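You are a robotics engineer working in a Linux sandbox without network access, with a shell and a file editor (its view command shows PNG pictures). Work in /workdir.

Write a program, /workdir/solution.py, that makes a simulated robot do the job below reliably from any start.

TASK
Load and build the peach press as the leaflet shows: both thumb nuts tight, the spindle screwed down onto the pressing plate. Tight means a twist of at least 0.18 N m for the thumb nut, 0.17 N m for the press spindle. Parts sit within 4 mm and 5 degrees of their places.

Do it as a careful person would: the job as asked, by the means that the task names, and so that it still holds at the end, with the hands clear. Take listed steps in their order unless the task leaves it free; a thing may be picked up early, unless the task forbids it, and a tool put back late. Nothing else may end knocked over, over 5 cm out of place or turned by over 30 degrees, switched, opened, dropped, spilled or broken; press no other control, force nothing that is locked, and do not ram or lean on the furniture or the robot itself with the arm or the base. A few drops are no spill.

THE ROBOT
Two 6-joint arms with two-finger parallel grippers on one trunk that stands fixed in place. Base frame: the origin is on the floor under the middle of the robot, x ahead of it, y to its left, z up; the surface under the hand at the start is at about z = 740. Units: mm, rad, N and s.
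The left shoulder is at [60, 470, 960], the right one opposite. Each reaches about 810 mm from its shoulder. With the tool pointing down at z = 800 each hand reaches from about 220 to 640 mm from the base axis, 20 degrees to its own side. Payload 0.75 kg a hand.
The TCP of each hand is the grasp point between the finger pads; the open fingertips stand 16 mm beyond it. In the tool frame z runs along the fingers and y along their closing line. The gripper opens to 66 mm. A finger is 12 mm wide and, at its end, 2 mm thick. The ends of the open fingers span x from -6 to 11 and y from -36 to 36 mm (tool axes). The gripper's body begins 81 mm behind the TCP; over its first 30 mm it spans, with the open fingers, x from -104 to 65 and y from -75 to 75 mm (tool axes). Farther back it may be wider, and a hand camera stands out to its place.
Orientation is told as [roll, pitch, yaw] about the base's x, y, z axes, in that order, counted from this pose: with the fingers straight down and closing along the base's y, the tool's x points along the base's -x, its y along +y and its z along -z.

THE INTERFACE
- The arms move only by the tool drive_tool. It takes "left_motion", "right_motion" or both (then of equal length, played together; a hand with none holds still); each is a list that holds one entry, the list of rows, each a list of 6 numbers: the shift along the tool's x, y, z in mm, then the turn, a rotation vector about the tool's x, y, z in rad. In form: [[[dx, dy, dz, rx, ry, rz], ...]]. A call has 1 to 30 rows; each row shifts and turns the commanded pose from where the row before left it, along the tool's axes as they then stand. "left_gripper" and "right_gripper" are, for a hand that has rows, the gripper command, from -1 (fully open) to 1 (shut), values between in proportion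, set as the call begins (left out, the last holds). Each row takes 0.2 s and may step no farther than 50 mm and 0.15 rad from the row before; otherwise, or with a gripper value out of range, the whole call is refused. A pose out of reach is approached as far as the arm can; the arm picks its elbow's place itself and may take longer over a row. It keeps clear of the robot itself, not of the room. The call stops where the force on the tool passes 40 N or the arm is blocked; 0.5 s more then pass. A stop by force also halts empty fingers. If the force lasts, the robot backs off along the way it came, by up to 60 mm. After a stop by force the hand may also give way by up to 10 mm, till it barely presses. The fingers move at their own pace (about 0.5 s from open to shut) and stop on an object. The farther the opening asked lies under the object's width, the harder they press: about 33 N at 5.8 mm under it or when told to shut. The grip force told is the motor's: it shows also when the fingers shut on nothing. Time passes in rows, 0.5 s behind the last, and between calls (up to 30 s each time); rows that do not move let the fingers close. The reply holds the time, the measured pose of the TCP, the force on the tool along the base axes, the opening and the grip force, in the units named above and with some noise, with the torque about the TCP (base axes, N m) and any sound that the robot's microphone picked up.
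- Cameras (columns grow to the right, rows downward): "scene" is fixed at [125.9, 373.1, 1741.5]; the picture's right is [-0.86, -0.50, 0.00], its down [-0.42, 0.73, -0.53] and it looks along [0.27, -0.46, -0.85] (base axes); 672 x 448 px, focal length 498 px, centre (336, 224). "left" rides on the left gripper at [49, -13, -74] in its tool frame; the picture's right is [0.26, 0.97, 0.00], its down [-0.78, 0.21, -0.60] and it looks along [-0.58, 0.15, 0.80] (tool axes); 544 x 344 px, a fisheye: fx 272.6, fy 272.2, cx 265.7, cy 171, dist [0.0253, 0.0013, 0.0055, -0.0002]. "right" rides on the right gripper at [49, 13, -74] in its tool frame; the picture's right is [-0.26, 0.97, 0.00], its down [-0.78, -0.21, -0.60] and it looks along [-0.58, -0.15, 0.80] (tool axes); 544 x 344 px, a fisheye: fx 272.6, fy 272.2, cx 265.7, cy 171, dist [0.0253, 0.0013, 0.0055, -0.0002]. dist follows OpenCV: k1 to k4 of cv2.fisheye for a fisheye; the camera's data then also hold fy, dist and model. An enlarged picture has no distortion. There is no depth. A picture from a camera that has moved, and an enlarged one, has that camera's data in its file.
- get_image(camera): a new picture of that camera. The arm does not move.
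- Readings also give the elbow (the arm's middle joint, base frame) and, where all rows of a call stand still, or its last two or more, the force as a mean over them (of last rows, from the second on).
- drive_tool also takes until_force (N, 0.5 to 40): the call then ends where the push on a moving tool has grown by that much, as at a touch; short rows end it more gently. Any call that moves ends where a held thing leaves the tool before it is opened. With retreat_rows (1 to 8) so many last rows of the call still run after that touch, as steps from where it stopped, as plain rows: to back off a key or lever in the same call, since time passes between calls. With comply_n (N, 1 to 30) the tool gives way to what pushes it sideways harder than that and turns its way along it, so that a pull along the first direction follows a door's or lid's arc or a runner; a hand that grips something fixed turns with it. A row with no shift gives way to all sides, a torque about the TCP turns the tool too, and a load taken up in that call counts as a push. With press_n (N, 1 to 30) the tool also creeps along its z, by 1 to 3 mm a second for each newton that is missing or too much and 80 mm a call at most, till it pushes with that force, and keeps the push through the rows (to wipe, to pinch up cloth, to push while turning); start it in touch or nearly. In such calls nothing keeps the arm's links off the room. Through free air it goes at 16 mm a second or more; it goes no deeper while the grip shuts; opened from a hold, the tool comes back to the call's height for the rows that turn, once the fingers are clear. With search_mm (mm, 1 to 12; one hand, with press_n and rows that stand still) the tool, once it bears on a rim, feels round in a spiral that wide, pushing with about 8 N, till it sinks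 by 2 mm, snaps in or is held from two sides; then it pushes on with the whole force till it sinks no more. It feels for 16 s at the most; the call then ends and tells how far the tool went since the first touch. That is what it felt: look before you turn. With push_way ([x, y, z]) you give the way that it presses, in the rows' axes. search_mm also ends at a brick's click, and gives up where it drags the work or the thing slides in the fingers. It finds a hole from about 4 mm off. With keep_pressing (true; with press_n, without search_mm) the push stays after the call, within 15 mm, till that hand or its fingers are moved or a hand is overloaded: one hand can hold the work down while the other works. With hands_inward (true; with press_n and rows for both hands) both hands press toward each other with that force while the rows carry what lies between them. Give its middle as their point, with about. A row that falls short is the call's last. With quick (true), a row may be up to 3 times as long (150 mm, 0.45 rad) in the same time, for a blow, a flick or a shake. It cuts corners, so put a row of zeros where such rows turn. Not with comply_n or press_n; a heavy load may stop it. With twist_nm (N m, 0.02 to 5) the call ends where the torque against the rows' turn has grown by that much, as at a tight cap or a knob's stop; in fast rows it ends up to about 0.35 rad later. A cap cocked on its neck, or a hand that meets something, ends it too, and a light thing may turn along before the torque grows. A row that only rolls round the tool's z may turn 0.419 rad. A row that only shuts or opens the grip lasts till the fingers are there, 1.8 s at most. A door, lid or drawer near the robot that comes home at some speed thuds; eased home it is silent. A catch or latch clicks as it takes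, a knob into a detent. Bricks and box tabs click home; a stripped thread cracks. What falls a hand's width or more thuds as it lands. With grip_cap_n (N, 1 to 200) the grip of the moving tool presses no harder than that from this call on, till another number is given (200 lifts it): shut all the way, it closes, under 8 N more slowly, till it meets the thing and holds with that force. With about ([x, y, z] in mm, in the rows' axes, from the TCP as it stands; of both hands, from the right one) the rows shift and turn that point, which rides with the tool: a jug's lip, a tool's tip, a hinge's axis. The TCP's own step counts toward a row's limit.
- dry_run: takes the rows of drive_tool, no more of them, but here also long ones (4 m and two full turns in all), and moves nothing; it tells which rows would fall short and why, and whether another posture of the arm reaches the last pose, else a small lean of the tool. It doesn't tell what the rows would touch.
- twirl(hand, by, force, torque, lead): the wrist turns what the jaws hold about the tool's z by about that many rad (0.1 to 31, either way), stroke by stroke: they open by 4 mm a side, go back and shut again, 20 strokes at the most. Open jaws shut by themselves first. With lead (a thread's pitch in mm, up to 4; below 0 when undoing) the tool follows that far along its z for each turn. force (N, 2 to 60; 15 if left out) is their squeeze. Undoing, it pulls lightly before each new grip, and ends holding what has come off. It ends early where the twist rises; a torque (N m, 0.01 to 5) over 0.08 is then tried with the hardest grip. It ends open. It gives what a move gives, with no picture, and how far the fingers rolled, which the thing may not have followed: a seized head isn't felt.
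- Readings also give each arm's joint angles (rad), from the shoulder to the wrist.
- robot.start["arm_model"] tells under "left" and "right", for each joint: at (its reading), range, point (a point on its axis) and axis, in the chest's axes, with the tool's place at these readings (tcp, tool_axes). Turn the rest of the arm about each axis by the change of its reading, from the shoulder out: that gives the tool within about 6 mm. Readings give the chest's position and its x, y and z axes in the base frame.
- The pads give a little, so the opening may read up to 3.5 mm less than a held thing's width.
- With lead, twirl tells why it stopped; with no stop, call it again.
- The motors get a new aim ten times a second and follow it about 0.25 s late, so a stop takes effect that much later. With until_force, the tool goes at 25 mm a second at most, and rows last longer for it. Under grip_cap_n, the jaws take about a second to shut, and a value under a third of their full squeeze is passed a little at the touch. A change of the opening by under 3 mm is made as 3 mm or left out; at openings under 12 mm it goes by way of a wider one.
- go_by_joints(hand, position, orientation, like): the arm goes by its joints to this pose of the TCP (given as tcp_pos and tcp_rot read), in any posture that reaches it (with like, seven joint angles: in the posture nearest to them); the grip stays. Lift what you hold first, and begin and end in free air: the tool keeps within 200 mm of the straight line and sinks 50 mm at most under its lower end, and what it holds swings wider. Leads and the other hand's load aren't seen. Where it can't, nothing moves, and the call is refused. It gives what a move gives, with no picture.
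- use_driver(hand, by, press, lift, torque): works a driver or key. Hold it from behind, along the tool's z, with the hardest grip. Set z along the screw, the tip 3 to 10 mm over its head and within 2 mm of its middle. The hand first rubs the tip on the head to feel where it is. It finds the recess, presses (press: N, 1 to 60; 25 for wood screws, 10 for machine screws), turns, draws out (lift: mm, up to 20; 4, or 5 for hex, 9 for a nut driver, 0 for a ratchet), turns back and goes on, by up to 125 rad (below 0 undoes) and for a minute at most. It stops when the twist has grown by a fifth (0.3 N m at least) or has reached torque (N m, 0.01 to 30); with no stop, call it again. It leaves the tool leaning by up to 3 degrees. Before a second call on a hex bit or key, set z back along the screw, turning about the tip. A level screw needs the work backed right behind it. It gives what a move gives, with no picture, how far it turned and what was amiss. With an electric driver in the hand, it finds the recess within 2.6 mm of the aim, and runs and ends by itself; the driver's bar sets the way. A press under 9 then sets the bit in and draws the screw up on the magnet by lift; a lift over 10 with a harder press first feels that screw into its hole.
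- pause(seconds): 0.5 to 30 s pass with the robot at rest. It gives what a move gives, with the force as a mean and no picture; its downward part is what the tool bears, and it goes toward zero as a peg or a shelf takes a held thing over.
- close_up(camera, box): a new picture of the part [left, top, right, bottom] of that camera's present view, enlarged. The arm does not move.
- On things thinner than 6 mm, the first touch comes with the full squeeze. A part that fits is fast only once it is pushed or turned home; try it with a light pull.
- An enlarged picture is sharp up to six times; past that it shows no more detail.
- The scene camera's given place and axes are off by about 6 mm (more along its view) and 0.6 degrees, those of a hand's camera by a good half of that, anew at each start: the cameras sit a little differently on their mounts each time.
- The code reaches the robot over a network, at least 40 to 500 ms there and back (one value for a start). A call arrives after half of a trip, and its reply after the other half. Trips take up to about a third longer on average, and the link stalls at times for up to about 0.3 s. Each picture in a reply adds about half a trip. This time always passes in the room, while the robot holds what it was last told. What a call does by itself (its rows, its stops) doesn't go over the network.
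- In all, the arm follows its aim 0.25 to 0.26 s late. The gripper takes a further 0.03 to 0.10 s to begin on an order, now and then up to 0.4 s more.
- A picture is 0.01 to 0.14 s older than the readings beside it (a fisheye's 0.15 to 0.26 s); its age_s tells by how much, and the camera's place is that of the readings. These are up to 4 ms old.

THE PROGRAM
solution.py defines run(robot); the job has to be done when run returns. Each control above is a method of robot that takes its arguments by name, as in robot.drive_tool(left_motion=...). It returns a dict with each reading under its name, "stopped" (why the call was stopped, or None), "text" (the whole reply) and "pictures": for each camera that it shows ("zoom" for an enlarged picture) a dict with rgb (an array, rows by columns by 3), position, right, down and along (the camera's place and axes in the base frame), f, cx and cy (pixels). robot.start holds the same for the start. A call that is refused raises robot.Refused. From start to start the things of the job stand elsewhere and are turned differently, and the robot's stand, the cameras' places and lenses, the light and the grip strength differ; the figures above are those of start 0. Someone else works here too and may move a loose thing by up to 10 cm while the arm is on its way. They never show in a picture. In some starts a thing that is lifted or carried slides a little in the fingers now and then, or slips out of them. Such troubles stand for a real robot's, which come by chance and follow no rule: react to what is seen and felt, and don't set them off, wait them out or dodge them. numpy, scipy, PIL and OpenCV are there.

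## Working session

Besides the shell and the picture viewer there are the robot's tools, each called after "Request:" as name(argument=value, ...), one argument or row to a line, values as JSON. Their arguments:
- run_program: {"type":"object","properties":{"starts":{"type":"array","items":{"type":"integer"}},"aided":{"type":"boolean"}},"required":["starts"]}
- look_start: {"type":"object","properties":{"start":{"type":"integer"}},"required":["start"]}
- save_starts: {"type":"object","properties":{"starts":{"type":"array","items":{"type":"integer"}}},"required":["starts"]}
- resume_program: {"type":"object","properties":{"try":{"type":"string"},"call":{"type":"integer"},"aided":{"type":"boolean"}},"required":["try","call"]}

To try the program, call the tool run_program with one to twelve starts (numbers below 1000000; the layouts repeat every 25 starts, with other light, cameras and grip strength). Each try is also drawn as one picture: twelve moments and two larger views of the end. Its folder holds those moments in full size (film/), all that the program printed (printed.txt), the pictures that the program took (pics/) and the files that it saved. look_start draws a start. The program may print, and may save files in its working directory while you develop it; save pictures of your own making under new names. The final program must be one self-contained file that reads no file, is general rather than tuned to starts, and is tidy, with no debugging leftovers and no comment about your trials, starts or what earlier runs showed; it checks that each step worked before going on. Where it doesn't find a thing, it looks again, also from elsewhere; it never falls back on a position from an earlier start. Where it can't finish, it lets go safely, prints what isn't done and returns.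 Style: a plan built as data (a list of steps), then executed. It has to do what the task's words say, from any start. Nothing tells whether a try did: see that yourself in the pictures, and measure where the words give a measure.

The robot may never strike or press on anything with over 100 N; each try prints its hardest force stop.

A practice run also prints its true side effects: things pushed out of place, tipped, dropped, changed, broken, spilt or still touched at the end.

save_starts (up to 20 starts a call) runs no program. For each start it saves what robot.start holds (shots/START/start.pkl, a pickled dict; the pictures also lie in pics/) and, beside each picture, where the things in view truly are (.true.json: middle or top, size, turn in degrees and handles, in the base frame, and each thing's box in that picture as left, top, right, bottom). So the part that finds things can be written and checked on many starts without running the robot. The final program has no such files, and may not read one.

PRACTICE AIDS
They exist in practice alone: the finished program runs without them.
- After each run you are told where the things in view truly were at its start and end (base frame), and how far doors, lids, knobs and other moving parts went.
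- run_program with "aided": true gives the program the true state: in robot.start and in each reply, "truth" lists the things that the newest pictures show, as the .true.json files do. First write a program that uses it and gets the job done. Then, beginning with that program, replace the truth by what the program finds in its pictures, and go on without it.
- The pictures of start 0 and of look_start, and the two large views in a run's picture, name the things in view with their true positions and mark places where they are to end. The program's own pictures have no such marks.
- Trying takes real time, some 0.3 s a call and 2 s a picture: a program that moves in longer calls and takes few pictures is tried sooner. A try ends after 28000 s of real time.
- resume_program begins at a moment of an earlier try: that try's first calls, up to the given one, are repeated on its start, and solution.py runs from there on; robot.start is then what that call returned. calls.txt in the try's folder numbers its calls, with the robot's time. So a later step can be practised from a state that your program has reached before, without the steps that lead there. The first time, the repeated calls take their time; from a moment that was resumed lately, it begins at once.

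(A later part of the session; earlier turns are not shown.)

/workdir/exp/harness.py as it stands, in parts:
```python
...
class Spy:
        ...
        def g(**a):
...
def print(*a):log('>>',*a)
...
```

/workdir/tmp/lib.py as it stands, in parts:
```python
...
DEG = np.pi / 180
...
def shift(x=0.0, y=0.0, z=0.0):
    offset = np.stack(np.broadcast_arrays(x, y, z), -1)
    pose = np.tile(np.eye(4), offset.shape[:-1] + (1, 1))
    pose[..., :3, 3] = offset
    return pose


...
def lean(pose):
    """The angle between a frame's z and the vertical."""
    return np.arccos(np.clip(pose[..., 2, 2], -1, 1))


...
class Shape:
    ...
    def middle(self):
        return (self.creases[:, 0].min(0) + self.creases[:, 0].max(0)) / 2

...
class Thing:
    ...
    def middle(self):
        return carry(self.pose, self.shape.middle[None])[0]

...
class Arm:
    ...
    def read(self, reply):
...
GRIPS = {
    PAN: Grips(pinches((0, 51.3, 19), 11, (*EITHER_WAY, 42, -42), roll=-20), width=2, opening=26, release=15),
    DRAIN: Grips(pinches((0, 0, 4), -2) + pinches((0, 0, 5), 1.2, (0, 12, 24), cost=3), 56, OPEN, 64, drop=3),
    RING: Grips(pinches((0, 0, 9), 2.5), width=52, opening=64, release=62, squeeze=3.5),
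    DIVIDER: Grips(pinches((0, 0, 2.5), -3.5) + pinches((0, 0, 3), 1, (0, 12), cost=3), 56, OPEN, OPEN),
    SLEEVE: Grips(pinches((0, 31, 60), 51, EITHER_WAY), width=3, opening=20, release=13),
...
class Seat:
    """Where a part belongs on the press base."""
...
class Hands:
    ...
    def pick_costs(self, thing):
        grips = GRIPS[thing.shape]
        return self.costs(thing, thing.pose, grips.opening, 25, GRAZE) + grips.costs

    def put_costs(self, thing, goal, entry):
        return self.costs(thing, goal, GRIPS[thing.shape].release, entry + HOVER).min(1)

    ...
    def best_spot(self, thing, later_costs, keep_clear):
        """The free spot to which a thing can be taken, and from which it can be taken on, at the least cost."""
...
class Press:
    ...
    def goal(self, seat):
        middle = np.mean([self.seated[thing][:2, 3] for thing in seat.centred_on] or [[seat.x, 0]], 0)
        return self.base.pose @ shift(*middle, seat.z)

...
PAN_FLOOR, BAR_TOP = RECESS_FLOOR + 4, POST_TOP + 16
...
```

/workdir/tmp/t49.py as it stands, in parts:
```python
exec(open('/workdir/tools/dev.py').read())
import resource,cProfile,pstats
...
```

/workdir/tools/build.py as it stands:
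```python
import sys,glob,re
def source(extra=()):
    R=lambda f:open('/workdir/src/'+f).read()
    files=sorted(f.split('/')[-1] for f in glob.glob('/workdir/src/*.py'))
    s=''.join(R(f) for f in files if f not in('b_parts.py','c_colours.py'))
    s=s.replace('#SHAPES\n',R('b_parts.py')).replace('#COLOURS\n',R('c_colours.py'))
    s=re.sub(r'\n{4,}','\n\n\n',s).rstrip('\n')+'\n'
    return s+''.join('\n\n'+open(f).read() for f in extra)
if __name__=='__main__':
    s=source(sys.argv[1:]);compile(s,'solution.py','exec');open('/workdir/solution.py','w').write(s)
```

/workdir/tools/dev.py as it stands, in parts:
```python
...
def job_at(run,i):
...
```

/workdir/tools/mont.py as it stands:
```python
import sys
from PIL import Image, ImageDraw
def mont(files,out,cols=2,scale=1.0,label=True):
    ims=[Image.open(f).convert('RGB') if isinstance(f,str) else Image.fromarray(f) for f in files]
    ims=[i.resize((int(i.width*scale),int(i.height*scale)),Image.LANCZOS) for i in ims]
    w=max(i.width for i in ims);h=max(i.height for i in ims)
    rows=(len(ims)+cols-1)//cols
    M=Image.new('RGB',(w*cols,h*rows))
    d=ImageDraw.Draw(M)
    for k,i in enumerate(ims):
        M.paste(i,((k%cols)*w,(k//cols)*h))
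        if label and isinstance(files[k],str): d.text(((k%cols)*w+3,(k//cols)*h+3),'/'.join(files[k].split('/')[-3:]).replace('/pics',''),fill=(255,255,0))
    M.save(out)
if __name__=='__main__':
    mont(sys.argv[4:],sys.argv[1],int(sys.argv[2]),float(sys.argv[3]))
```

View /workdir/runs/046_start1/film.png

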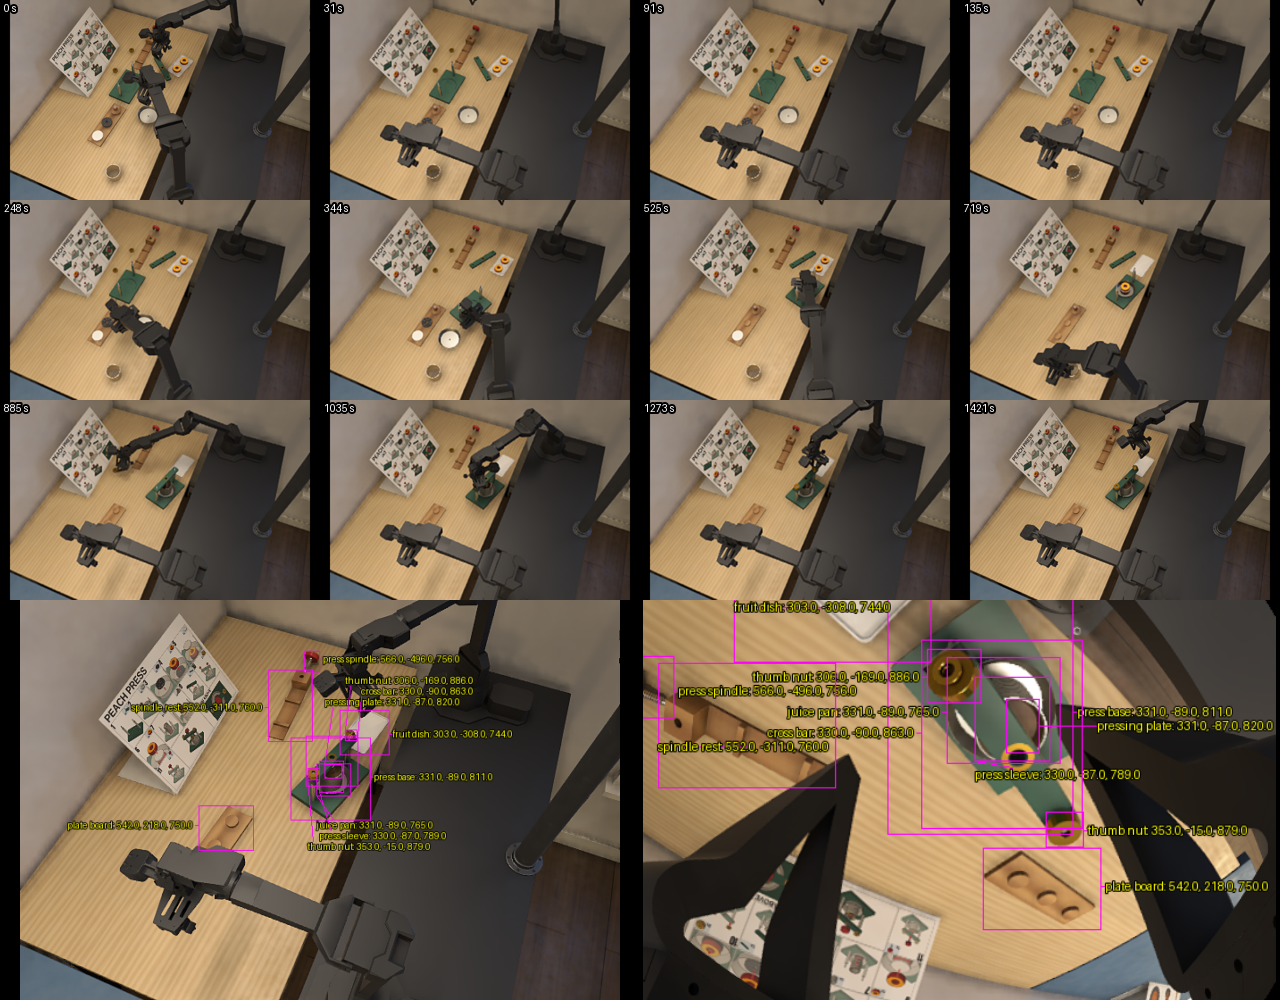

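```bash
cd /workdir && R=runs/046_start1; ls $R/ov0[78]* | tr '\n' ' '; python tools/mont.py tmp/m.png 3 0.8 $R/ov0792.jpg $R/ov0822.jpg $R/ov0839.jpg $R/ov0856.jpg $R/ov0860.jpg $R/ov1033.jpg; awk '$1>=788 && $1<=812' $R/trace.txt | cut -c1-170
```

```text
runs/046_start1/ov0707.jpg runs/046_start1/ov0719.jpg runs/046_start1/ov0727.jpg runs/046_start1/ov0739.jpg runs/046_start1/ov0748.jpg runs/046_start1/ov0763.jpg runs/046_start1/ov0772.jpg runs/046_start1/ov0792.jpg runs/046_start1/ov0822.jpg runs/046_start1/ov0839.jpg runs/046_start1/ov0842.jpg runs/046_start1/ov0856.jpg runs/046_start1/ov0860.jpg runs/046_start1/ov0877.jpg runs/046_start1/ov0889.jpg 788 1109 r follow<travel<pick 26 [630.7, -295.5, 849.5] [0.31, 0.81, 1.04, -0.05, 1.04, 0.02] F [5, 2, 3] o 65.7 
789 1110 r follow<travel<pick 5 [629.5, -296.8, 813.9] [0.31, 0.86, 1.07, -0.05, 0.97, 0.03] F [4, 1, 3] o 65.7 
790 1111 r grip<pick<try_seat 1 [629.3, -296.9, 813.5] [0.31, 0.86, 1.07, -0.05, 0.97, 0.03] F [2, 1, 3] o 65.7 
793 1114 r grip<pick<try_seat 1 [628.7, -297.3, 812.0] [0.31, 0.86, 1.07, -0.05, 0.97, 0.03] F [-6, -1, 2] o 46.0 
794 1115 r follow<straight<pick 4 [634.5, -295.5, 784.6] [0.31, 0.93, 1.02, -0.05, 0.96, 0.03] F [-14, -4, 2] o 46.0 
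795 1116 r settle<pick<try_seat 1 [637.0, -295.0, 783.0] [0.31, 0.93, 1.03, -0.05, 0.93, 0.02] F [11, 3, -1] o 46.0 
796 1117 r settle<pick<try_seat 1 [636.9, -294.9, 782.8] [0.31, 0.93, 1.03, -0.05, 0.93, 0.03] F [2, 0, -1] o 46.0 
797 1118 r settle<pick<try_seat 1 [637.3, -294.8, 782.5] [0.31, 0.93, 1.03, -0.05, 0.93, 0.03] F [10, 2, 0] o 46.0 
798 1118 r settle<pick<try_seat 1 [635.5, -295.5, 782.0] [0.31, 0.93, 1.03, -0.05, 0.93, 0.03] F [4, 2, 0] o 46.0 
799 1120 r settle<pick<try_seat 4 [635.2, -296.7, 770.9] [0.31, 0.96, 1.02, -0.06, 0.93, 0.03] F [-11, -4, 1] o 46.0 
800 1121 r settle<pick<try_seat 4 [636.6, -295.7, 768.5] [0.31, 0.97, 1.01, -0.06, 0.94, 0.03] F [-10, -4, 0] o 46.0 
801 1122 r settle<pick<try_seat 1 [638.3, -295.2, 768.9] [0.31, 0.97, 1.01, -0.06, 0.93, 0.03] F [5, 1, 0] o 46.0 
802 1123 r settle<pick<try_seat 4 [638.0, -294.3, 759.5] [0.31, 0.99, 0.99, -0.05, 0.93, 0.03] F [-3, -2, 0] o 46.0 
803 1124 r settle<pick<try_seat 1 [640.2, -294.2, 761.4] [0.31, 0.99, 0.99, -0.06, 0.93, 0.03] F [-10, -4, 0] o 46.0 
804 1125 r settle<pick<try_seat 1 [640.5, -293.9, 761.6] [0.31, 0.99, 0.98, -0.06, 0.93, 0.03] F [-1, 0, 0] o 46.0 
805 1126 r settle<pick<try_seat 1 [639.6, -294.2, 759.8] [0.31, 0.99, 0.99, -0.06, 0.92, 0.03] F [11, 3, 0] o 46.0 
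806 1127 r settle<pick<try_seat 1 [639.3, -294.2, 759.7] [0.31, 0.99, 0.99, -0.06, 0.92, 0.03] F [-1, 0, -1] o 46.0 
807 1128 r settle<pick<try_seat 1 [639.2, -294.3, 759.8] [0.31, 0.99, 0.99, -0.06, 0.92, 0.03] F [-2, -1, -1] o 46.0 
808 1129 r grip<pick<try_seat 1 [638.2, -294.4, 760.0] [0.31, 0.99, 0.99, -0.05, 0.93, 0.03] F [-11, -3, 0] o 27.0 
809 1130 r follow<straight<pick 6 [637.1, -294.3, 779.8] [0.31, 0.96, 0.97, -0.05, 0.99, 0.03] F [1, 1, -5] o 27.0 
810 1133 r follow<travel<hover 16 [512.5, -180.2, 892.1] [0.57, 0.52, 1.41, -0.02, 0.93, -0.06] F [3, 2, 1] o 0.0 STOP
811 1134 l grip<free<careful 1 [382.3, 470.7, 1083.9] [0.01, -0.12, 1.63, -0.02, 1.64, -0.0] F [0, 0, 0] o 66.1 
812 1135 r grip<free<careful 1 [512.7, -180.7, 892.0] [0.57, 0.52, 1.41, -0.02, 0.93, -0.06] F [2, 2, 0] o 66.1 
```

View /workdir/tmp/m.png

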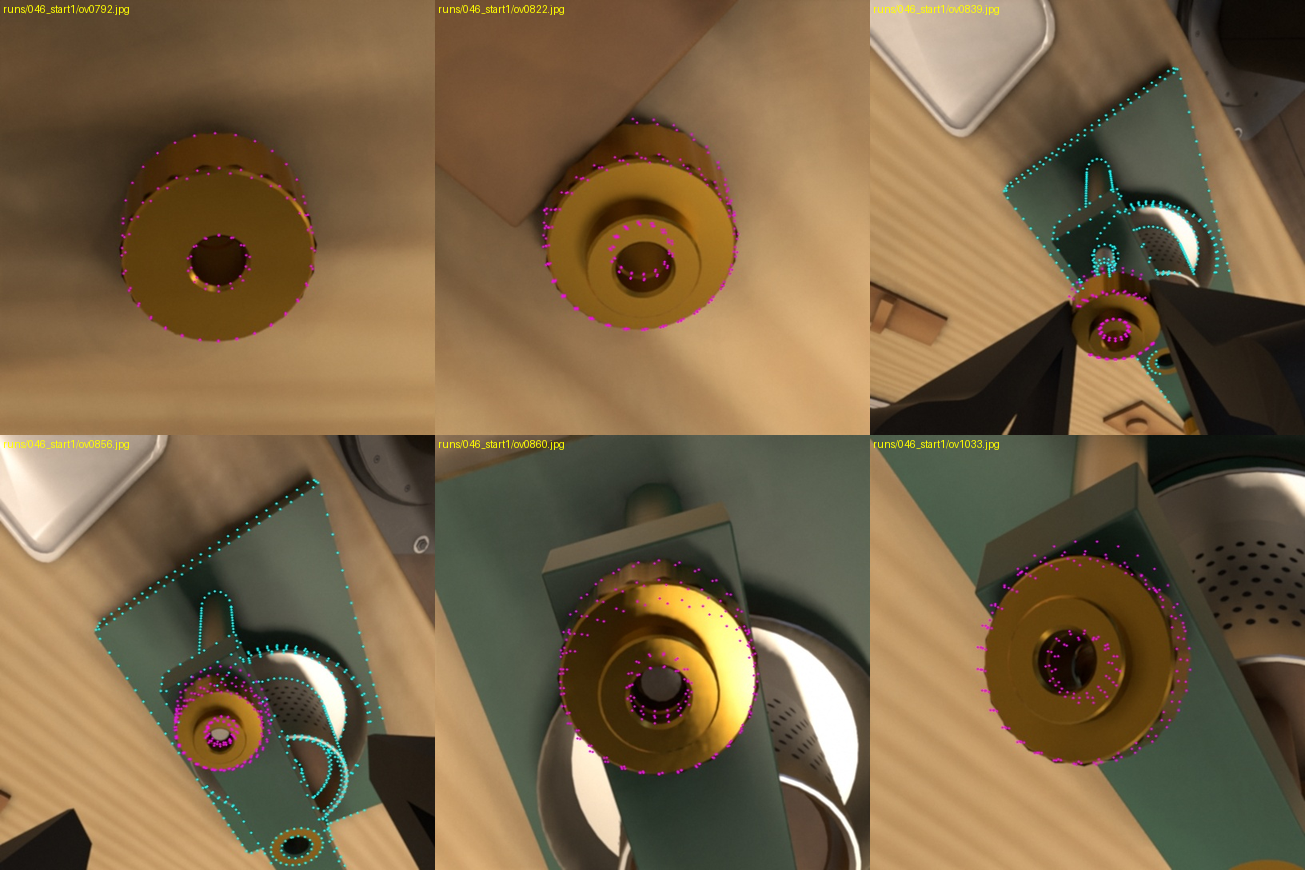

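```bash
cd /workdir && grep -l "left the tool" runs/*/log.txt runs/*/printed.txt 2>/dev/null; for f in runs/04[3-6]*/log.txt; do echo "$f $(grep -c 'grip ' $f) $(grep -c 'left the tool' $f) $(grep -c 'gone from' $f) $(grep -c 'looking for' $f) $(grep '==' $f | tail -1 | cut -c1-50)"; done; awk '$1>=126 && $1<=131' runs/046_start4/trace.txt | cut -c1-170; cat tools/dev.py
```

```text
runs/043_start2/log.txt
runs/043_start4/log.txt
runs/045_start1/log.txt
runs/046_start1/log.txt
runs/046_start4/log.txt
runs/006_start0/printed.txt
runs/018_start0/printed.txt
runs/021_start0/printed.txt
runs/022_start0/printed.txt
runs/037_start0/printed.txt
runs/043_start1/log.txt 0 0 0 0     log('==',i,title);action(job,**details);pickle
runs/043_start10/log.txt 8 0 0 0 [374 675s 675] == 9 cross bar onto the studs
runs/043_start2/log.txt 3 1 0 0 [147 296s 385] == 3 drain plate onto the pin
runs/043_start3/log.txt 20 0 0 0     log('==',i,title);action(job,**details);pickle
runs/043_start4/log.txt 5 2 0 0 [186 377s 424] == 3 drain plate onto the pin
runs/043_start5/log.txt 0 0 0 0     log('==',i,title);action(job,**details);pickle
runs/043_start6/log.txt 0 0 0 0     log('==',i,title);action(job,**details);pickle
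runs/043_start7/log.txt 0 0 0 0     log('==',i,title);action(job,**details);pickle
runs/043_start8/log.txt 0 0 0 0     log('==',i,title);action(job,**details);pickle
runs/043_start9/log.txt 39 0 0 0 [954 1406s 2040] == end
runs/045_start1/log.txt 13 1 0 7 [533 781s 1463] == 3 drain plate onto the pin
runs/045_start10/log.txt 0 0 0 0 [0 0s 0] == 0 look over the table
runs/045_start11/log.txt 0 0 0 0 [0 0s 0] == 0 look over the table
runs/045_start13/log.txt 0 0 0 0 [0 0s 0] == 0 look over the table
runs/045_start19/log.txt 0 0 0 0 [0 0s 0] == 0 look over the table
runs/045_start2/log.txt 39 0 0 0 [1117 2121s 3579] == end
runs/045_start3/log.txt 0 0 0 0 [0 0s 0] == 0 look over the table
runs/045_start4/log.txt 0 0 0 0 [0 0s 0] == 0 look over the table
runs/045_start5/log.txt 0 0 0 0 [0 0s 0] == 0 look over the table
runs/045_start6/log.txt 23 0 0 2 [887 1493s 2052] == 10 first thumb nut, tight
runs/045_start7/log.txt 0 0 0 0 [0 0s 0] == 0 look over the table
runs/045_start8/log.txt 0 0 0 0 [0 0s 0] == 0 look over the table
runs/046_start1/log.txt 32 2 0 7 [787 1103s 1281] == 11 second thumb nut, tight
runs/046_start10/log.txt 38 0 0 0 [985 1802s 2216] == end
runs/046_start3/log.txt 38 0 0 0 [1030 1458s 1957] == end
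runs/046_start4/log.txt 39 1 0 1 [1008 1796s 2264] == end
runs/046_start5/log.txt 37 0 0 0 [969 1494s 2066] == end
runs/046_start6/log.txt 42 0 0 0 [1113 1826s 2208] == end
runs/046_start7/log.txt 41 0 0 2 [1112 2078s 2738] == end
runs/046_start8/log.txt 8 0 0 13 [388 601s 629] == 5 divider plate
126 278 l settle<pick<try_seat 1 [357.7, 313.1, 765.2] [0.45, 0.55, 1.9, 0.07, 1.02, -1.45] F [0, 0, 0] o 25.9 
127 279 l settle<pick<try_seat 1 [359.2, 312.9, 764.4] [0.45, 0.55, 1.9, 0.07, 1.01, -1.45] F [4, -3, -1] o 25.9 
128 280 l settle<pick<try_seat 1 [358.4, 313.6, 764.1] [0.45, 0.55, 1.9, 0.07, 1.01, -1.44] F [3, -2, -1] o 25.9 
129 282 l grip<pick<try_seat 1 [358.3, 314.0, 764.2] [0.45, 0.55, 1.9, 0.06, 1.01, -1.44] F [4, -3, 0] o 3.5 
130 285 l follow<straight<pick 6 [359.2, 313.8, 791.2] [0.45, 0.48, 1.9, 0.06, 1.07, -1.43] F [2, -2, 0] o 0.0 STOP
131 286 l grip<free<careful 1 [359.1, 313.8, 791.1] [0.45, 0.48, 1.9, 0.06, 1.07, -1.43] F [0, 0, 1] o 65.9 
import sys,glob,pickle,time,types
sys.path.insert(0,'/workdir/tools')
from build import source
from mont import mont
open('/workdir/tmp/lib.py','w').write(source());sys.path.insert(0,'/workdir/tmp')
from lib import *
np.set_printoptions(precision=2,suppress=True,linewidth=200)
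DATA={int(f.split('start')[1].split('/')[0]):f for f in sorted(glob.glob('/workdir/runs/01[34]*/data.pkl'))}
def load(s,cal=True):
    D=pickle.load(open(DATA[s],'rb'));st=dict(D['start']);st['pictures']=D['lens'];st.setdefault('left_joint angles',[0]*7);st.setdefault('right_joint angles',[0]*7);rb=types.SimpleNamespace(start=st)
    arms={k:Arm(rb,k) for k in SHOULDERS};V=[]
    for sh in D['shots'][1:]:
        p=dict(sh['pic']);p['rgb']=cv2.imdecode(p['png'],1);a=arms[sh['side']];a.opening=sh['opening'];a.joints=arm_joints(a.given_root,camera_pose(p)@invert(a.given_mount));v=View(p,a);v.tag=sh['tag'];v.info=sh;V.append(v)
    for a in arms.values():
        a.table_colour=table_colour([v for v in V if v.arm is a and v.tag=='survey'])
    if cal:
        C=pickle.load(open(f'/workdir/tmp/cal{s}.pkl','rb'))
        for k,a in arms.items():a.correct(C[k]);a.mount_doubt=1.
        D['base']=C['base']
    return D,arms,V
def truth(D,name): return [t for t in D['truth'] if t['name']==name]
def tpose(t): return shift(*t['centre'][:2],TABLE)@turn('z',t['yaw']*DEG)
def draw(v,shape,pose,s=1,others=(),im=None,col=(255,0,255)):
    if im is None: im=cv2.resize(v.rgb,None,fx=s,fy=s,interpolation=cv2.INTER_CUBIC)
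    k=Sketch(v,shape,pose,others)
    for u,w in k.pixels(pose,k.edges[:,0]):
        if abs(u)<2000 and abs(w)<2000: cv2.circle(im,(int(((u+.5)*s-.5)*16),int(((w+.5)*s-.5)*16)),18,col,-1,cv2.LINE_AA,4)
    return im
NAMES={'press base':BASE,'juice pan':PAN,'drain plate':DRAIN,'peach ring':RING,'divider plate':DIVIDER,'press sleeve':SLEEVE,'pressing plate':PRESSER,'cross bar':BAR,'thumb nut':NUT,'press spindle':SPINDLE,'fruit dish':DISH,'plate board':BOARD,'spindle rest':REST,'leaflet':LEAFLET}
def job_at(run,i):
    S=pickle.load(open(f'/workdir/runs/{run}/state{i}.pkl','rb'));st={'pictures':{a['side']:a['lens'] for a in S['arms']}}
    for a in S['arms']:
        for k,v in(('_tcp_pos',[400,0,1000]),('_tcp_rot',[0,0,0]),('_opening',66),('_ft_force',[0]*3),('_ft_torque',[0]*3),('_joint angles',[0]*7)):st[a['side']+k]=v
    job=Job(types.SimpleNamespace(start=st))
    for a,d in zip(job.arms,S['arms']):a.__dict__.update(d);a.held=d['held'] and job.named[d['held']]
    for k,p in S['poses'].items():job.named[k].pose=p
    for k,p in S['seated'].items():job.named[k].pose=job.base.pose@p;job.press.add(job.named[k])
    job.room.front,job.room.right,job.room.floor=S['room'];return job
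def fit_view(F):
    a=types.SimpleNamespace(opening=F['opening'],joints=None,tool=lambda j=None:F['tool'],mount=F['mount'],mount_doubt=1.2,table_colour=F['colour'],side=F['side'])
    return View(dict(rgb=cv2.imdecode(F['png'],1),f=F['f'],cx=F['c'][0],cy=F['c'][1]),a)
def fits(run): return pickle.load(open(f'/workdir/runs/{run}/fits.pkl','rb'))
```

```bash
cd /workdir && cat src/b_shapes.py src/c_vision.py
```

```text
# ---------------------------------------------------------------- shapes

def circle(radius, z, x=0.0):
    """Points on a level circle, with their tangents: (n, 2, 3)."""
    angle = np.linspace(0, 2 * np.pi, int(np.clip(2 * radius, 14, 56)), endpoint=False)
    cos, sin, zero = np.cos(angle), np.sin(angle), 0 * angle
    return np.stack([np.c_[x + radius * cos, radius * sin, z + zero], np.c_[-sin, cos, zero]], 1)


def segment(start, end, spacing=5.0):
    start, end = np.array(start, float), np.array(end, float)
    count = int(np.clip(length(end - start) / spacing, 2, 24))
    share = (np.arange(count)[:, None] + 0.5) / count
    return np.stack([start + share * (end - start), np.tile(unit(end - start), (count, 1))], 1)


def corner_distance(*gaps):
    """The signed distance to a convex body from the distances to its faces."""
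    return np.sqrt(sum(np.maximum(gap, 0) ** 2 for gap in gaps)) + np.minimum(np.maximum.reduce(gaps), 0)


class Bore:
    """An upright round hole, given as (radius, z) from below; a blind one has a floor."""

    def __init__(self, *profile, x=0.0, blind=False):
        self.radii, self.heights = np.array(profile, float).T
        self.x, self.blind = x, blind

    def outside(self, points):
        return np.hypot(points[..., 0] - self.x, points[..., 1]) - np.interp(points[..., 2], self.heights, self.radii)

    def depth(self, points):
        inside = -self.outside(points)
        return np.minimum(inside, points[..., 2] - self.heights[0]) if self.blind else inside

    def creases(self):
        return [circle(radius, z, self.x) for radius, z in zip(self.radii, self.heights)]


class Round(Bore):
    """An upright turned body, given as (radius, z) from below."""

    def __init__(self, *profile, x=0.0, bores=()):
        super().__init__(*profile, x=x)
        self.bores = bores

    def distance(self, points):
        z = points[..., 2]
        return corner_distance(self.outside(points), np.maximum(self.heights[0] - z, z - self.heights[-1]))

    def flanks(self, eye):
        """The lines along which the wall turns away from the eye."""
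        toward, lines = eye[:2] - [self.x, 0], []
        for (r0, r1), (z0, z1) in zip(zip(self.radii, self.radii[1:]), zip(self.heights, self.heights[1:])):
            cosine = (r0 + (r1 - r0) / (z1 - z0) * (eye[2] - z0)) / max(length(toward), 1e-6)
            if z1 - z0 > 4 and abs(cosine) < 0.9:
                for angle in heading(toward) + np.array([1, -1]) * np.arccos(cosine):
                    ends = [(self.x + r * np.cos(angle), r * np.sin(angle), z) for r, z in ((r0, z0), (r1, z1))]
                    lines.append(segment(*ends, spacing=3.0))
        return lines


class Knob:
    """An upright knob with six lobes, one of them along x."""
    bores = ()

    def __init__(self, radius, lobe, low, high):
        self.radius, self.lobe, self.low, self.high = radius, lobe, low, high

    def reach(self, angle):
        return self.radius + self.lobe * np.cos(6 * angle)

    def rim(self, z, count):
        angle = np.linspace(0, 2 * np.pi, count, endpoint=False) + np.array([[0], [1e-3]])
        here, ahead = np.stack([self.reach(angle) * np.cos(angle), self.reach(angle) * np.sin(angle), z + 0 * angle], -1)
        return np.stack([here, unit(ahead - here)], 1)

    def distance(self, points):
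        z = points[..., 2]
        return corner_distance(length(points[..., :2]) - self.reach(heading(points)),
                               np.maximum(self.low - z, z - self.high))

    def creases(self):
        return [self.rim(z, 48) for z in (self.low, self.high)]

    def flanks(self, eye):
        points, tangents = np.swapaxes(self.rim(self.low, 240), 0, 1)
        facing = np.cross(tangents, eye - points)[:, 2] > 0
        return [segment(point, [*point[:2], self.high], 3.0) for point in points[facing != np.roll(facing, 1)]]


class Block:
    def __init__(self, low, high, bores=()):
        self.low, self.high, self.bores = np.array(low, float), np.array(high, float), bores

    def distance(self, points):
        return corner_distance(*np.moveaxis(np.maximum(self.low - points, points - self.high), -1, 0))

    def creases(self):
        corners = np.array(grid(*zip(self.low, self.high))).T
        return [segment(a, b) for a in corners for b in corners if (b > a).sum() == 1 and (b >= a).all()]

    def flanks(self, eye):
        return []


class Placed:
    """A whole shape as one solid of a larger one."""
    bores = ()

    def __init__(self, shape, pose):
        self.shape, self.pose, self.inverse = shape, pose, invert(pose)

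    def moved(self, line):
        return np.stack([carry(self.pose, line[:, 0]), line[:, 1] @ self.pose[:3, :3].T], 1)

    def distance(self, points):
        return self.shape.distance(carry(self.inverse, points))

    def creases(self):
        return [self.moved(self.shape.creases)]

    def flanks(self, eye):
        eye = carry(self.inverse, eye[None])[0]
        return [self.moved(line) for solid in self.shape.solids for line in solid.flanks(eye)]


@dataclass(eq=False)
class Shape:
    """What a thing looks like and the room it takes.

    It looks the same again after a turn of `symmetry` about its z (0: after any turn). It lies on the
    table in one of its `rests`, or leans out of that by about `wobble`. A round thing with lobes has
    to be tried in each of its `spins` (degrees).
    """
    solids: list
    marks: list = field(default_factory=list)
    paints: dict = field(default_factory=dict)
    symmetry: float = 0.0
    rests: list = field(default_factory=lambda: [shift()])
    wobble: float = 0.006
    spins: tuple = (0,)

    def distance(self, points):
        return np.minimum.reduce([np.maximum.reduce([solid.distance(points)] + [b.depth(points) for b in solid.bores])
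                                  for solid in self.solids])

    @cached_property
    def creases(self):
        bodies = self.solids + [bore for solid in self.solids for bore in solid.bores]
        return np.vstack([line for body in bodies for line in body.creases()] + self.marks)

    @cached_property
    def middle(self):
        return (self.creases[:, 0].min(0) + self.creases[:, 0].max(0)) / 2

    @cached_property
    def radius(self):
        return length(self.creases[:, 0] - self.middle).max()

    def hides(self, points, eye, start=0.0):
        """Which of the points the eye cannot see for this shape."""
        ways, far = unit(eye - points), length(eye - points)
        along, hidden = np.full(len(points), start), np.zeros(len(points), bool)
        for _ in range(40):
            gap = self.distance(points + along[:, None] * ways)
            hidden |= gap < -0.08
            along = np.minimum(along + np.maximum(0.8 * gap, 0.4 + 0.03 * along), far)
            if (hidden | (along > np.minimum(far - 1, 400))).all():
                break
        return hidden

    def outline(self, eye):
        """The edges that the eye sees, as points and tangents."""
        edges = np.vstack([self.creases] + [line for solid in self.solids for line in solid.flanks(eye)])
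        return edges[~self.hides(edges[:, 0], eye, 0.4)]


@dataclass(eq=False)
class Thing:
    name: str
    shape: Shape
    pose: np.ndarray = None
    seen_from: np.ndarray = None

    @property
    def middle(self):
        return carry(self.pose, self.shape.middle[None])[0]

    def distance(self, points):
        return self.shape.distance(carry(invert(self.pose), points))

    def hides(self, points, eye):
        ways = unit(points - eye)
        near = length(np.cross(self.middle - eye, ways)) < self.shape.radius
        near &= length(points - eye) > length(self.middle - eye) - self.shape.radius
        if near.any():
            frame = invert(self.pose)
            near[near] = self.shape.hides(carry(frame, points[near]), carry(frame, eye[None])[0], 1.0)
        return near


#SHAPES

# ---------------------------------------------------------------- seeing

DIRECTIONS = 8
#COLOURS


def distance_to(mask):
    return cv2.distanceTransform((~mask).astype(np.uint8), cv2.DIST_L2, 3).clip(0, 1000)


class View:
    """An enlarged picture from a hand camera, with the arm's state when it was taken."""

    def __init__(self, picture, arm):
        self.rgb, self.arm, self.opening = picture['rgb'], arm, arm.opening
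        self.focal, self.centre = float(picture['f']), np.float32([picture['cx'], picture['cy']])
        self.size = np.array(self.rgb.shape[1::-1])
        self.joints, self.paints = arm.joints, {}

    @property
    def tool(self):
        return self.arm.tool(self.joints)

    @property
    def pose(self):
        return self.tool @ self.arm.mount

    @property
    def eye(self):
        return self.pose[:3, 3]

    def project(self, points):
        """The pixels of points in the camera's frame."""
        return points[..., :2] * (self.focal / np.maximum(points[..., 2:], 5.0)) + self.centre

    def sample(self, picture, pixels, *layer):
        column, row = ((pixels[..., i] + 0.5).clip(0, int(self.size[i]) - 1).astype(np.int32) for i in (0, 1))
        return picture[(*layer, row, column)]

    def shows(self, pose, shape):
        seen = carry(invert(self.pose) @ pose, shape.creases[::5, 0])
        return (self.sample(self.free, self.project(seen)) & (seen[:, 2] > 20)).mean() > 0.6

    @cached_property
    def free(self):
        """Where the picture is not covered by the fingers; its border counts as covered."""
        free = np.pad(np.ones(self.size[::-1] - 8, np.uint8), 4)
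        for side in (-1, 1):
            corners = FINGER_CORNERS * [1, side, 1] + [0, side * self.opening / 2, 0]
            hull = cv2.convexHull(self.project(carry(invert(self.arm.mount), corners)).astype(np.int32))
            cv2.fillConvexPoly(free, hull, 0)
            cv2.polylines(free, [hull], True, 0, int(self.focal * self.arm.mount_doubt / 45) + 3)
        return free > 0

    @cached_property
    def tones(self):
        return cv2.GaussianBlur(np.log(self.rgb.astype(np.float32) + 50), (0, 0), 0.9)

    @cached_property
    def edge_gaps(self):
        """For each direction of edge, every pixel's distance to the nearest such edge."""
        smooth = cv2.GaussianBlur(self.tones, (0, 0), 0.7)
        dx, dy = cv2.Sobel(smooth, -1, 1, 0) / 8, cv2.Sobel(smooth, -1, 0, 1) / 8
        xx, xy, yy = (dx * dx).sum(2), (dx * dy).sum(2), (dy * dy).sum(2)
        strength, angle = np.sqrt(xx + yy), np.arctan2(2 * xy, xx - yy) / 2
        faint = 1e4 * np.clip(3 * np.median(strength), 0.008, 0.02)
        across = [(1e4 * strength * part(angle)).astype(np.int16) for part in (np.cos, np.sin)]
        edges = cv2.Canny(*across, faint, 1.5 * faint, L2gradient=True) > 0
        return np.array([distance_to(edges & (np.abs(wrap(angle - way, np.pi)) < 0.33))
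                         for way in np.arange(DIRECTIONS) * np.pi / DIRECTIONS], np.float16)

    @property
    def colours(self):
        """Redness, blueness and brightness, as logarithms."""
        red, green, blue = np.moveaxis(np.log(cv2.GaussianBlur(self.rgb, (0, 0), 1.0).astype(np.float32) + 4), 2, 0)
        return np.dstack([red - green, blue - green, np.maximum(red, green)])

    def edge_match(self, pixels, normals, width):
        """How close each pixel is to an edge across its normal, from 0 to 1."""
        ways = np.round(heading(normals) * (DIRECTIONS / np.pi)).astype(np.int32) % DIRECTIONS
        return np.maximum(1 - (self.sample(self.edge_gaps, pixels, ways).astype(np.float32) / width) ** 2, 0)

    def paint(self, name):
        """How well each pixel has a named colour, from 0 to 1."""
        if name not in self.paints:
            low, high = np.array(COLOURS[name], np.float32).T
            colours = self.colours - self.arm.table_colour
            beyond = np.maximum(low - colours, colours - high) / np.float32([0.05, 0.08, 0.3])
            self.paints[name] = np.clip(1 - beyond.max(2), 0, 1).astype(np.float16)
        return self.paints[name]

    def nearest_edges(self, pixels, normals, reach):
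        """How far along the normals the likeliest edges lie, and how strong they are."""
        offsets = np.arange(-reach - 1.5, reach + 1.6, 0.5)
        lines = pixels[:, None] + offsets[:, None] * normals[:, None]
        tones = sum(cv2.remap(self.tones, (lines + aside * normals[:, None, ::-1] * [1, -1]).astype(np.float32), None,
                              cv2.INTER_LINEAR, borderMode=cv2.BORDER_REPLICATE) for aside in (-1.5, 0, 1.5)) / 3
        slope, offsets = length(tones[:, 2:] - tones[:, :-2]), offsets[2:-2]
        before, peak, after = slope[:, :-2], slope[:, 1:-1], slope[:, 2:]
        merit = ((peak > before) & (peak >= after)) * np.minimum(peak, 0.09) * np.exp(-(offsets / reach) ** 2)
        best = np.arange(len(pixels)), merit.argmax(1)
        fraction = (before - after)[best] / np.minimum((before - 2 * peak + after)[best], -1e-6)
        return offsets[best[1]] + 0.25 * np.clip(fraction, -1, 1), np.where(merit[best] > 0, peak[best], 0)


class Sketch:
    """The edges and coloured spots of a shape that a view should show with the shape near a pose."""

    def __init__(self, view, shape, pose, others=()):
        self.view, self.from_base = view, invert(view.pose)
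        eye = view.eye
        local_eye = carry(invert(pose), eye[None])[0]

        def shown(points):
            world = carry(pose, points)
            seen = view.sample(view.free, view.project(carry(self.from_base, world)))
            for other in others:
                seen &= ~other.hides(world, eye)
            return seen

        edges = shape.outline(local_eye)
        seen = shown(edges[:, 0])
        self.edges, self.share = edges[seen], seen.mean()
        self.spots = [(name, marks[shown(marks)]) for name, marks in shape.paints.items()]

    def pixels(self, poses, points):
        return self.view.project(carry(self.from_base @ poses, points))

    def lines(self, poses, every=1):
        """The pixels of the edge points and the edges' normals there."""
        points, tangents = np.swapaxes(self.edges[::every], 0, 1)
        pixels = self.pixels(poses, points)
        return pixels, (self.pixels(poses, points + 0.1 * tangents) - pixels)[..., ::-1] * [-1, 1]

    def edge_score(self, poses, width, every=1):
        matches = self.view.edge_match(*self.lines(poses, every), width)
        return matches.sum(-1) / max(matches.shape[-1], 1)

    def paint_score(self, poses):
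        scores = [self.view.sample(self.view.paint(name), self.pixels(poses, marks)).mean(-1, float)
                  for name, marks in self.spots if len(marks)]
        return np.mean(scores, 0) if scores else np.ones(poses.shape[:-2])

    def match(self, pose, reach):
        """Pairs the edge points with edges in the picture; gives the weighted misses for any pose."""
        pixels, normals = self.lines(pose)
        normals = unit(normals)
        offsets, strength = self.view.nearest_edges(pixels, normals, reach)
        found = pixels + offsets[:, None] * normals
        weights = np.sqrt(np.clip((strength - 0.008) / 0.06, 0, 1))
        return lambda poses: ((self.pixels(poses, self.edges[:, 0]) - found) * normals).sum(-1) * weights


@dataclass
class Fit:
    pose: np.ndarray
    edges: float = 0.0
    paint: float = 0.0
    share: float = 0.0

    @property
    def merit(self):
        return self.edges * (0.4 + 0.6 * self.paint) * min(1.0, 0.4 + self.share)

    @property
    def near_merit(self):
        """The merit from close by, where edges tell more and highlights may wash out the colour."""
        return self.edges * (0.8 + 0.2 * self.paint) * min(1.0, 0.6 + self.share)


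def fit(view, shape, guess, spread, others=()):
    """The pose near a guess at which a shape best matches a view.

    `spread` is the doubt in the guess: three shifts and three turns along the base's axes.
    """
    spread = np.maximum(np.maximum(spread, 1e-5), np.r_[0, 0, 0, 0.1 * np.abs(guess[:3, 2])] * (len(shape.spins) > 1))
    return max((fit_from(view, shape, guess @ turn('z', spin * DEG), spread, others) for spin in shape.spins),
               key=lambda found: found.edges)


def fit_from(view, shape, guess, spread, others):
    """A random search over ever smaller steps, then a least-squares match of the edges."""
    pivot = shift(*carry(guess, shape.middle[None])[0])
    random = np.random.default_rng(0)

    def posed(steps):
        return pivot @ pose_of(steps * spread) @ invert(pivot) @ guess

    sketch = Sketch(view, shape, guess, others)
    if len(sketch.edges) < 16:
        return Fit(guess)
    slope = (sketch.pixels(posed(1e-3 * np.eye(6)), sketch.edges[:, 0]) - sketch.pixels(guess, sketch.edges[:, 0])) / 1e-3
    effect = np.einsum('inu,jnu->ij', slope, slope) / len(sketch.edges)
    blur = np.sqrt(np.trace(effect) / 3)
    steps = np.vstack([np.zeros(6), random.normal(size=(int(np.clip(300 * blur, 600, 5000)), 6))])
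    while blur > 0.8:
        poses = posed(steps)
        merit = (sketch.edge_score(poses, 1.5 + 0.35 * blur, len(sketch.edges) // (60 if blur > 4 else 140) + 1)
                 + 0.7 * sketch.paint_score(poses) - 0.004 * (steps ** 2).sum(1))
        parents = steps[np.argsort(-merit)[:30]]
        if blur > 5:
            sketch = Sketch(view, shape, posed(parents[0]), others)
            if len(sketch.edges) < 16:
                return Fit(guess)
        blur *= 0.7
        scatter = np.linalg.cholesky(np.linalg.inv(effect / (0.3 * blur) ** 2 + 6 * np.eye(6)))
        steps = np.vstack([parents, np.repeat(parents, 18, 0) + random.normal(size=(540, 6)) @ scatter.T])
    step = steps[0]
    for reach in (3.5, 2.5, 2.0):
        sketch = Sketch(view, shape, posed(step), others)
        if len(sketch.edges) < 16:
            return Fit(guess)
        misses = sketch.match(posed(step), reach)
        for _ in range(4):
            miss = misses(posed(step))
            slope = (misses(posed(step + 1e-3 * np.eye(6))) - miss) / 1e-3
            weighted = slope * 0.5 / (1 + (miss / 0.6) ** 2)
            step = step - np.linalg.solve(weighted @ slope.T + np.eye(6), weighted @ miss + step)
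    pose = posed(step)
    return Fit(pose, sketch.edge_score(pose, 2.5), sketch.paint_score(pose), sketch.share)


def refit(view, shape, guess, near, wide, others=()):
    """A fit from close by: within the `near` spread, or within the `wide` one if that is clearly better."""
    first = fit(view, shape, guess, near, others)
    if first.near_merit > 0.66:
        return first
    second = fit(view, shape, guess, wide, others)
    return second if second.near_merit > first.near_merit + 0.06 else first


def table_colour(views):
    """The colour of the wood as a camera shows it; other colours are told from it."""
    colours = np.vstack([view.colours[view.free][::23] for view in views])
    warmth = colours[:, 0] - colours[:, 1]
    return np.median(colours[(warmth > 0.2) & (warmth < 1.0) & (colours[:, 2] > 4.3)], 0)


def likely_poses(view, shape, low, high, ground):
    """The three poses on a level patch at which the colours and upper edges of a shape suit a view best."""
    spacing = np.clip(shape.radius / 10, 2.0, 14.0)
    places = np.array(grid(*(np.arange(a, b, spacing) for a, b in zip(low, high)), [ground])).T
    to_camera = invert(view.pose)
    seen = carry(to_camera, places)
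    margin = view.focal * (0.5 * shape.radius + 15) / np.maximum(seen[:, 2:], 20)
    inside = (seen[:, 2] > 30) & (np.abs(view.project(seen) - view.size / 2) < view.size / 2 + margin).all(1)
    for name, marks in shape.paints.items():
        reach = max(length(carry(rest, marks)).mean() for rest in shape.rests) + 2 * spacing
        far = view.sample(distance_to(view.paint(name) > 0.5), view.project(seen))
        inside &= far * seen[:, 2] < view.focal * reach
    places, seen, found = places[inside], seen[inside].astype(np.float32), []

    def pixels(chosen, pose, points):
        return view.project(seen[chosen, None] + (carry(pose, points) @ to_camera[:3, :3].T).astype(np.float32))

    def mean(values, where):
        shown = view.sample(view.free, where)
        return (values * shown).sum(1, np.float32) / np.maximum(shown.sum(1), 0.45 * shown.shape[1])

    for rest in shape.rests if len(places) else ():
        edges = shape.outline(carry(invert(rest), np.array([[0, 0, 3000.0]]))[0])
        points, tangents = np.swapaxes(edges[::len(edges) // 70 + 1], 0, 1)
        sweep = shape.symmetry or 2 * np.pi * (0.1 < lean(rest) < 3)
        for pose in turn('z', np.arange(0, sweep + 1e-3, 1.3 * spacing / shape.radius)) @ rest:
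            chosen, paint = np.arange(len(places)), np.ones(len(places))
            for name, marks in shape.paints.items():
                where = pixels(chosen, pose, marks)
                paint = paint * mean(view.sample(view.paint(name), where), where)
                best = np.argsort(-paint)[:300 if sweep else 4000]
                chosen, paint = chosen[best], paint[best]
            where = pixels(chosen, pose, points)
            normals = (pixels(chosen, pose, points + 0.3 * tangents) - where)[..., ::-1] * [-1, 1]
            width = 1 + 0.9 * spacing * view.focal / seen[chosen, 2:]
            score = mean(view.edge_match(where, normals, width), where) * (0.15 + 0.85 * paint)
            found += [(score[i], shift(*places[chosen[i]]) @ pose) for i in np.argsort(-score)[:6 if sweep else 80]]
    distinct = []
    for score, pose in sorted(found, key=lambda entry: -entry[0]):
        if len(distinct) < 3 and all(length(pose[:3, 3] - other[:3, 3]) > 4 * spacing for _, other in distinct):
            distinct.append((score, pose))
    return distinct
```

```bash
cd /workdir && cat > tmp/t50.py <<'E'
exec(open('/workdir/tools/dev.py').read())
job=job_at('046_start8',5);H=job.hands
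for t in job.room.things: print(t.name,t.middle.round(1),round(lean(t.pose)/DEG,1))
t=job.named['divider plate'];g=GRIPS[t.shape]
pc=H.pick_costs(t).min(1);print(pc)
seat=Seat(t,PAN_FLOOR+24,0,[job.named['drain plate']])
put=H.put_costs(t,shift(z=g.drop)@job.press.goal(seat),0);print(put)
print(H.best_spot(t,put,()))
E
python tmp/t50.py; sed -n '/== 1 /,/== 2 /p' runs/046_start8/log.txt | grep -v settle | cut -c1-170
```

```text
press base [413.9 -66.1 811.1] 0.2
leaflet [763.9  26.  872.1] 63.0
cross bar [439.4 140.  748. ] 0.0
second peach ring [ 345.7 -380.9  751. ] 0.0
press spindle [ 522.7 -238.5  756. ] 71.0
divider plate [608.  401.3 762. ] 0.0
pressing plate [592.7 231.9 777.5] 0.0
plate board [599.6 317.6 750.6] 0.0
fruit dish [ 345.  -340.8  741.9] 0.1
first thumb nut [ 536.1 -421.6  748.5] 0.0
second thumb nut [ 440.1 -282.7  748.5] 0.0
press sleeve [490.  246.9 773. ] 0.0
spindle rest [ 608.8 -322.5  760.4] 0.1
[[0.63 0.63 0.69 0.76 0.97 0.99 1.31 1.3  1.77 1.94 3.6  3.6  3.67 3.73]
 [ inf  inf  inf  inf  inf  inf  inf  inf  inf  inf  inf  inf  inf  inf]]
[[ inf  inf  inf  inf  inf  inf  inf  inf  inf  inf  inf  inf  inf  inf]
 [1.03 1.03 1.44 1.06 1.89 1.96 2.99 2.8  2.65 2.5  0.96 0.96 1.36 0.97]]
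(np.float64(inf), array([[   1.,    0.,    0.,  337.],
       [   0.,    1.,    0., -177.],
       [   0.,    0.,    1.,  740.],
       [   0.,    0.,    0.,    1.]]), array([[ inf,  inf,  inf,  inf,  inf,  inf,  inf,  inf,  inf,  inf,  inf,  inf,  inf,  inf],
       [ inf,  inf,  inf,  inf,  inf,  inf,  inf,  inf,  inf,  inf, 0.69, 0.69, 0.81, 0.74]]))
[88 143s 294] == 1 bring the base within reach
[93 180s 326]   recheck BAR e0.30 p0.74 s0.87 moved [-0.3  2.7 -6.8] [ 2.  26.2 -0.6] 
[93 180s 326]   recheck BAR e0.30 p0.81 s1.00 moved [ 10.6   2.6 -11.1] [ 2.2 30.4 -0.5] 
[93 180s 326] >> cross bar: looking for it again
[104 206s 348]   recheck BAR e0.86 p1.00 s0.87 moved [ 0.7  0.6 -2.1] [ 0.8  0.3 -0.3] truth [ 4.7 -8.8 -2.1]
[117 220s 355]   grip left 29.7 33.2 tilt 1 q [-0.96, 0.96, 1.04, 0.07, 1.19, 0.43]
[122 228s 364]   measure_load BAR e0.87 p0.96 s0.63 moved [-0.8  0.7 -1.3] [ 0.1  0.7 -0. ] truth [  7.4 -10.6  -0.7]
[133 240s 373]   recheck BAR e0.88 p1.00 s0.85 moved [ 0.6  0.4 -1. ] [ 0.8 -0.6  0.8] truth [  7.4 -11.   -0.2]
[140 261s 394]   recheck SPINDLE e0.68 p1.00 s1.00 moved [ 2.7  0.1 -1.8] [-0.3 -0.7 17.4] truth [  4.4 -10.3  -2.2]
[154 276s 403]   grip right 48.6 33.5 tilt 11 q [0.48, 0.71, 1.51, 0.28, 0.8, -1.14]
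[158 283s 409]   measure_load SPINDLE e0.70 p0.92 s0.71 moved [-0.2 -0.6 -1.6] [-0.5  0.7  2.6] truth [  3.5 -11.3  -1.2]
[169 296s 418]   recheck SPINDLE e0.68 p1.00 s1.00 moved [ 0.4  0.5 -2.6] [ 1.6 -4.1 65.8] truth [  3.5 -11.2  -1.1]
[175 309s 431]   recheck NUT e0.76 p1.00 s1.00 moved [-0.   1.   0.4] [ 0. -0.  0.] truth [ 3.6 -8.5  0.9]
[188 324s 438]   grip right 26.9 32.9 tilt 0 q [0.79, 0.54, 1.88, 0.07, 0.71, 0.07]
[192 329s 443]   measure_load NUT e0.80 p1.00 s0.65 moved [-0.6  0.1  0.2] [-0.2  0.2 -0. ] truth [  2.6 -10.8   0.6]
[201 339s 450]   recheck NUT e0.79 p0.93 s1.00 moved [-0.1 -0.2  0.1] [ 0.  0. -0.] truth [  1.7 -10.7   1.3]
[207 353s 460]   find_base BASE e0.75 p0.89 s0.85 moved [ 0.3 -0.4  0.3] [-0.1  0.2  0.1] truth [  5.6 -11.8   0.8]
[209 357s 462]     pull True [570.5  95.2 798.9] [570.5  94.7 802. ] F [-8.3  4.6  2.2] 43.8
[212 360s 463]   grip left 15.7 33.1 tilt 52 q [-0.45, 0.98, 1.17, -1.12, 0.8, 1.77]
[213 364s 466] !! drive_tool ['stops so far: 1', 'stopped in row 17 (left hand): the arm was blocked; the commanded pose is now the measured one']
[213 364s 466]     pull False [519.8  78.5 791.9] [351.  -41.7 792.8] F [-4.1 -1.5 -1.2] 15.7
[214 370s 471]     pull True [371.6 -28.6 791.3] [348.3 -45.  792.8] F [ 2.7 16.1  1.5] 8.4
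[224 386s 481] == 2 juice pan into the base
```

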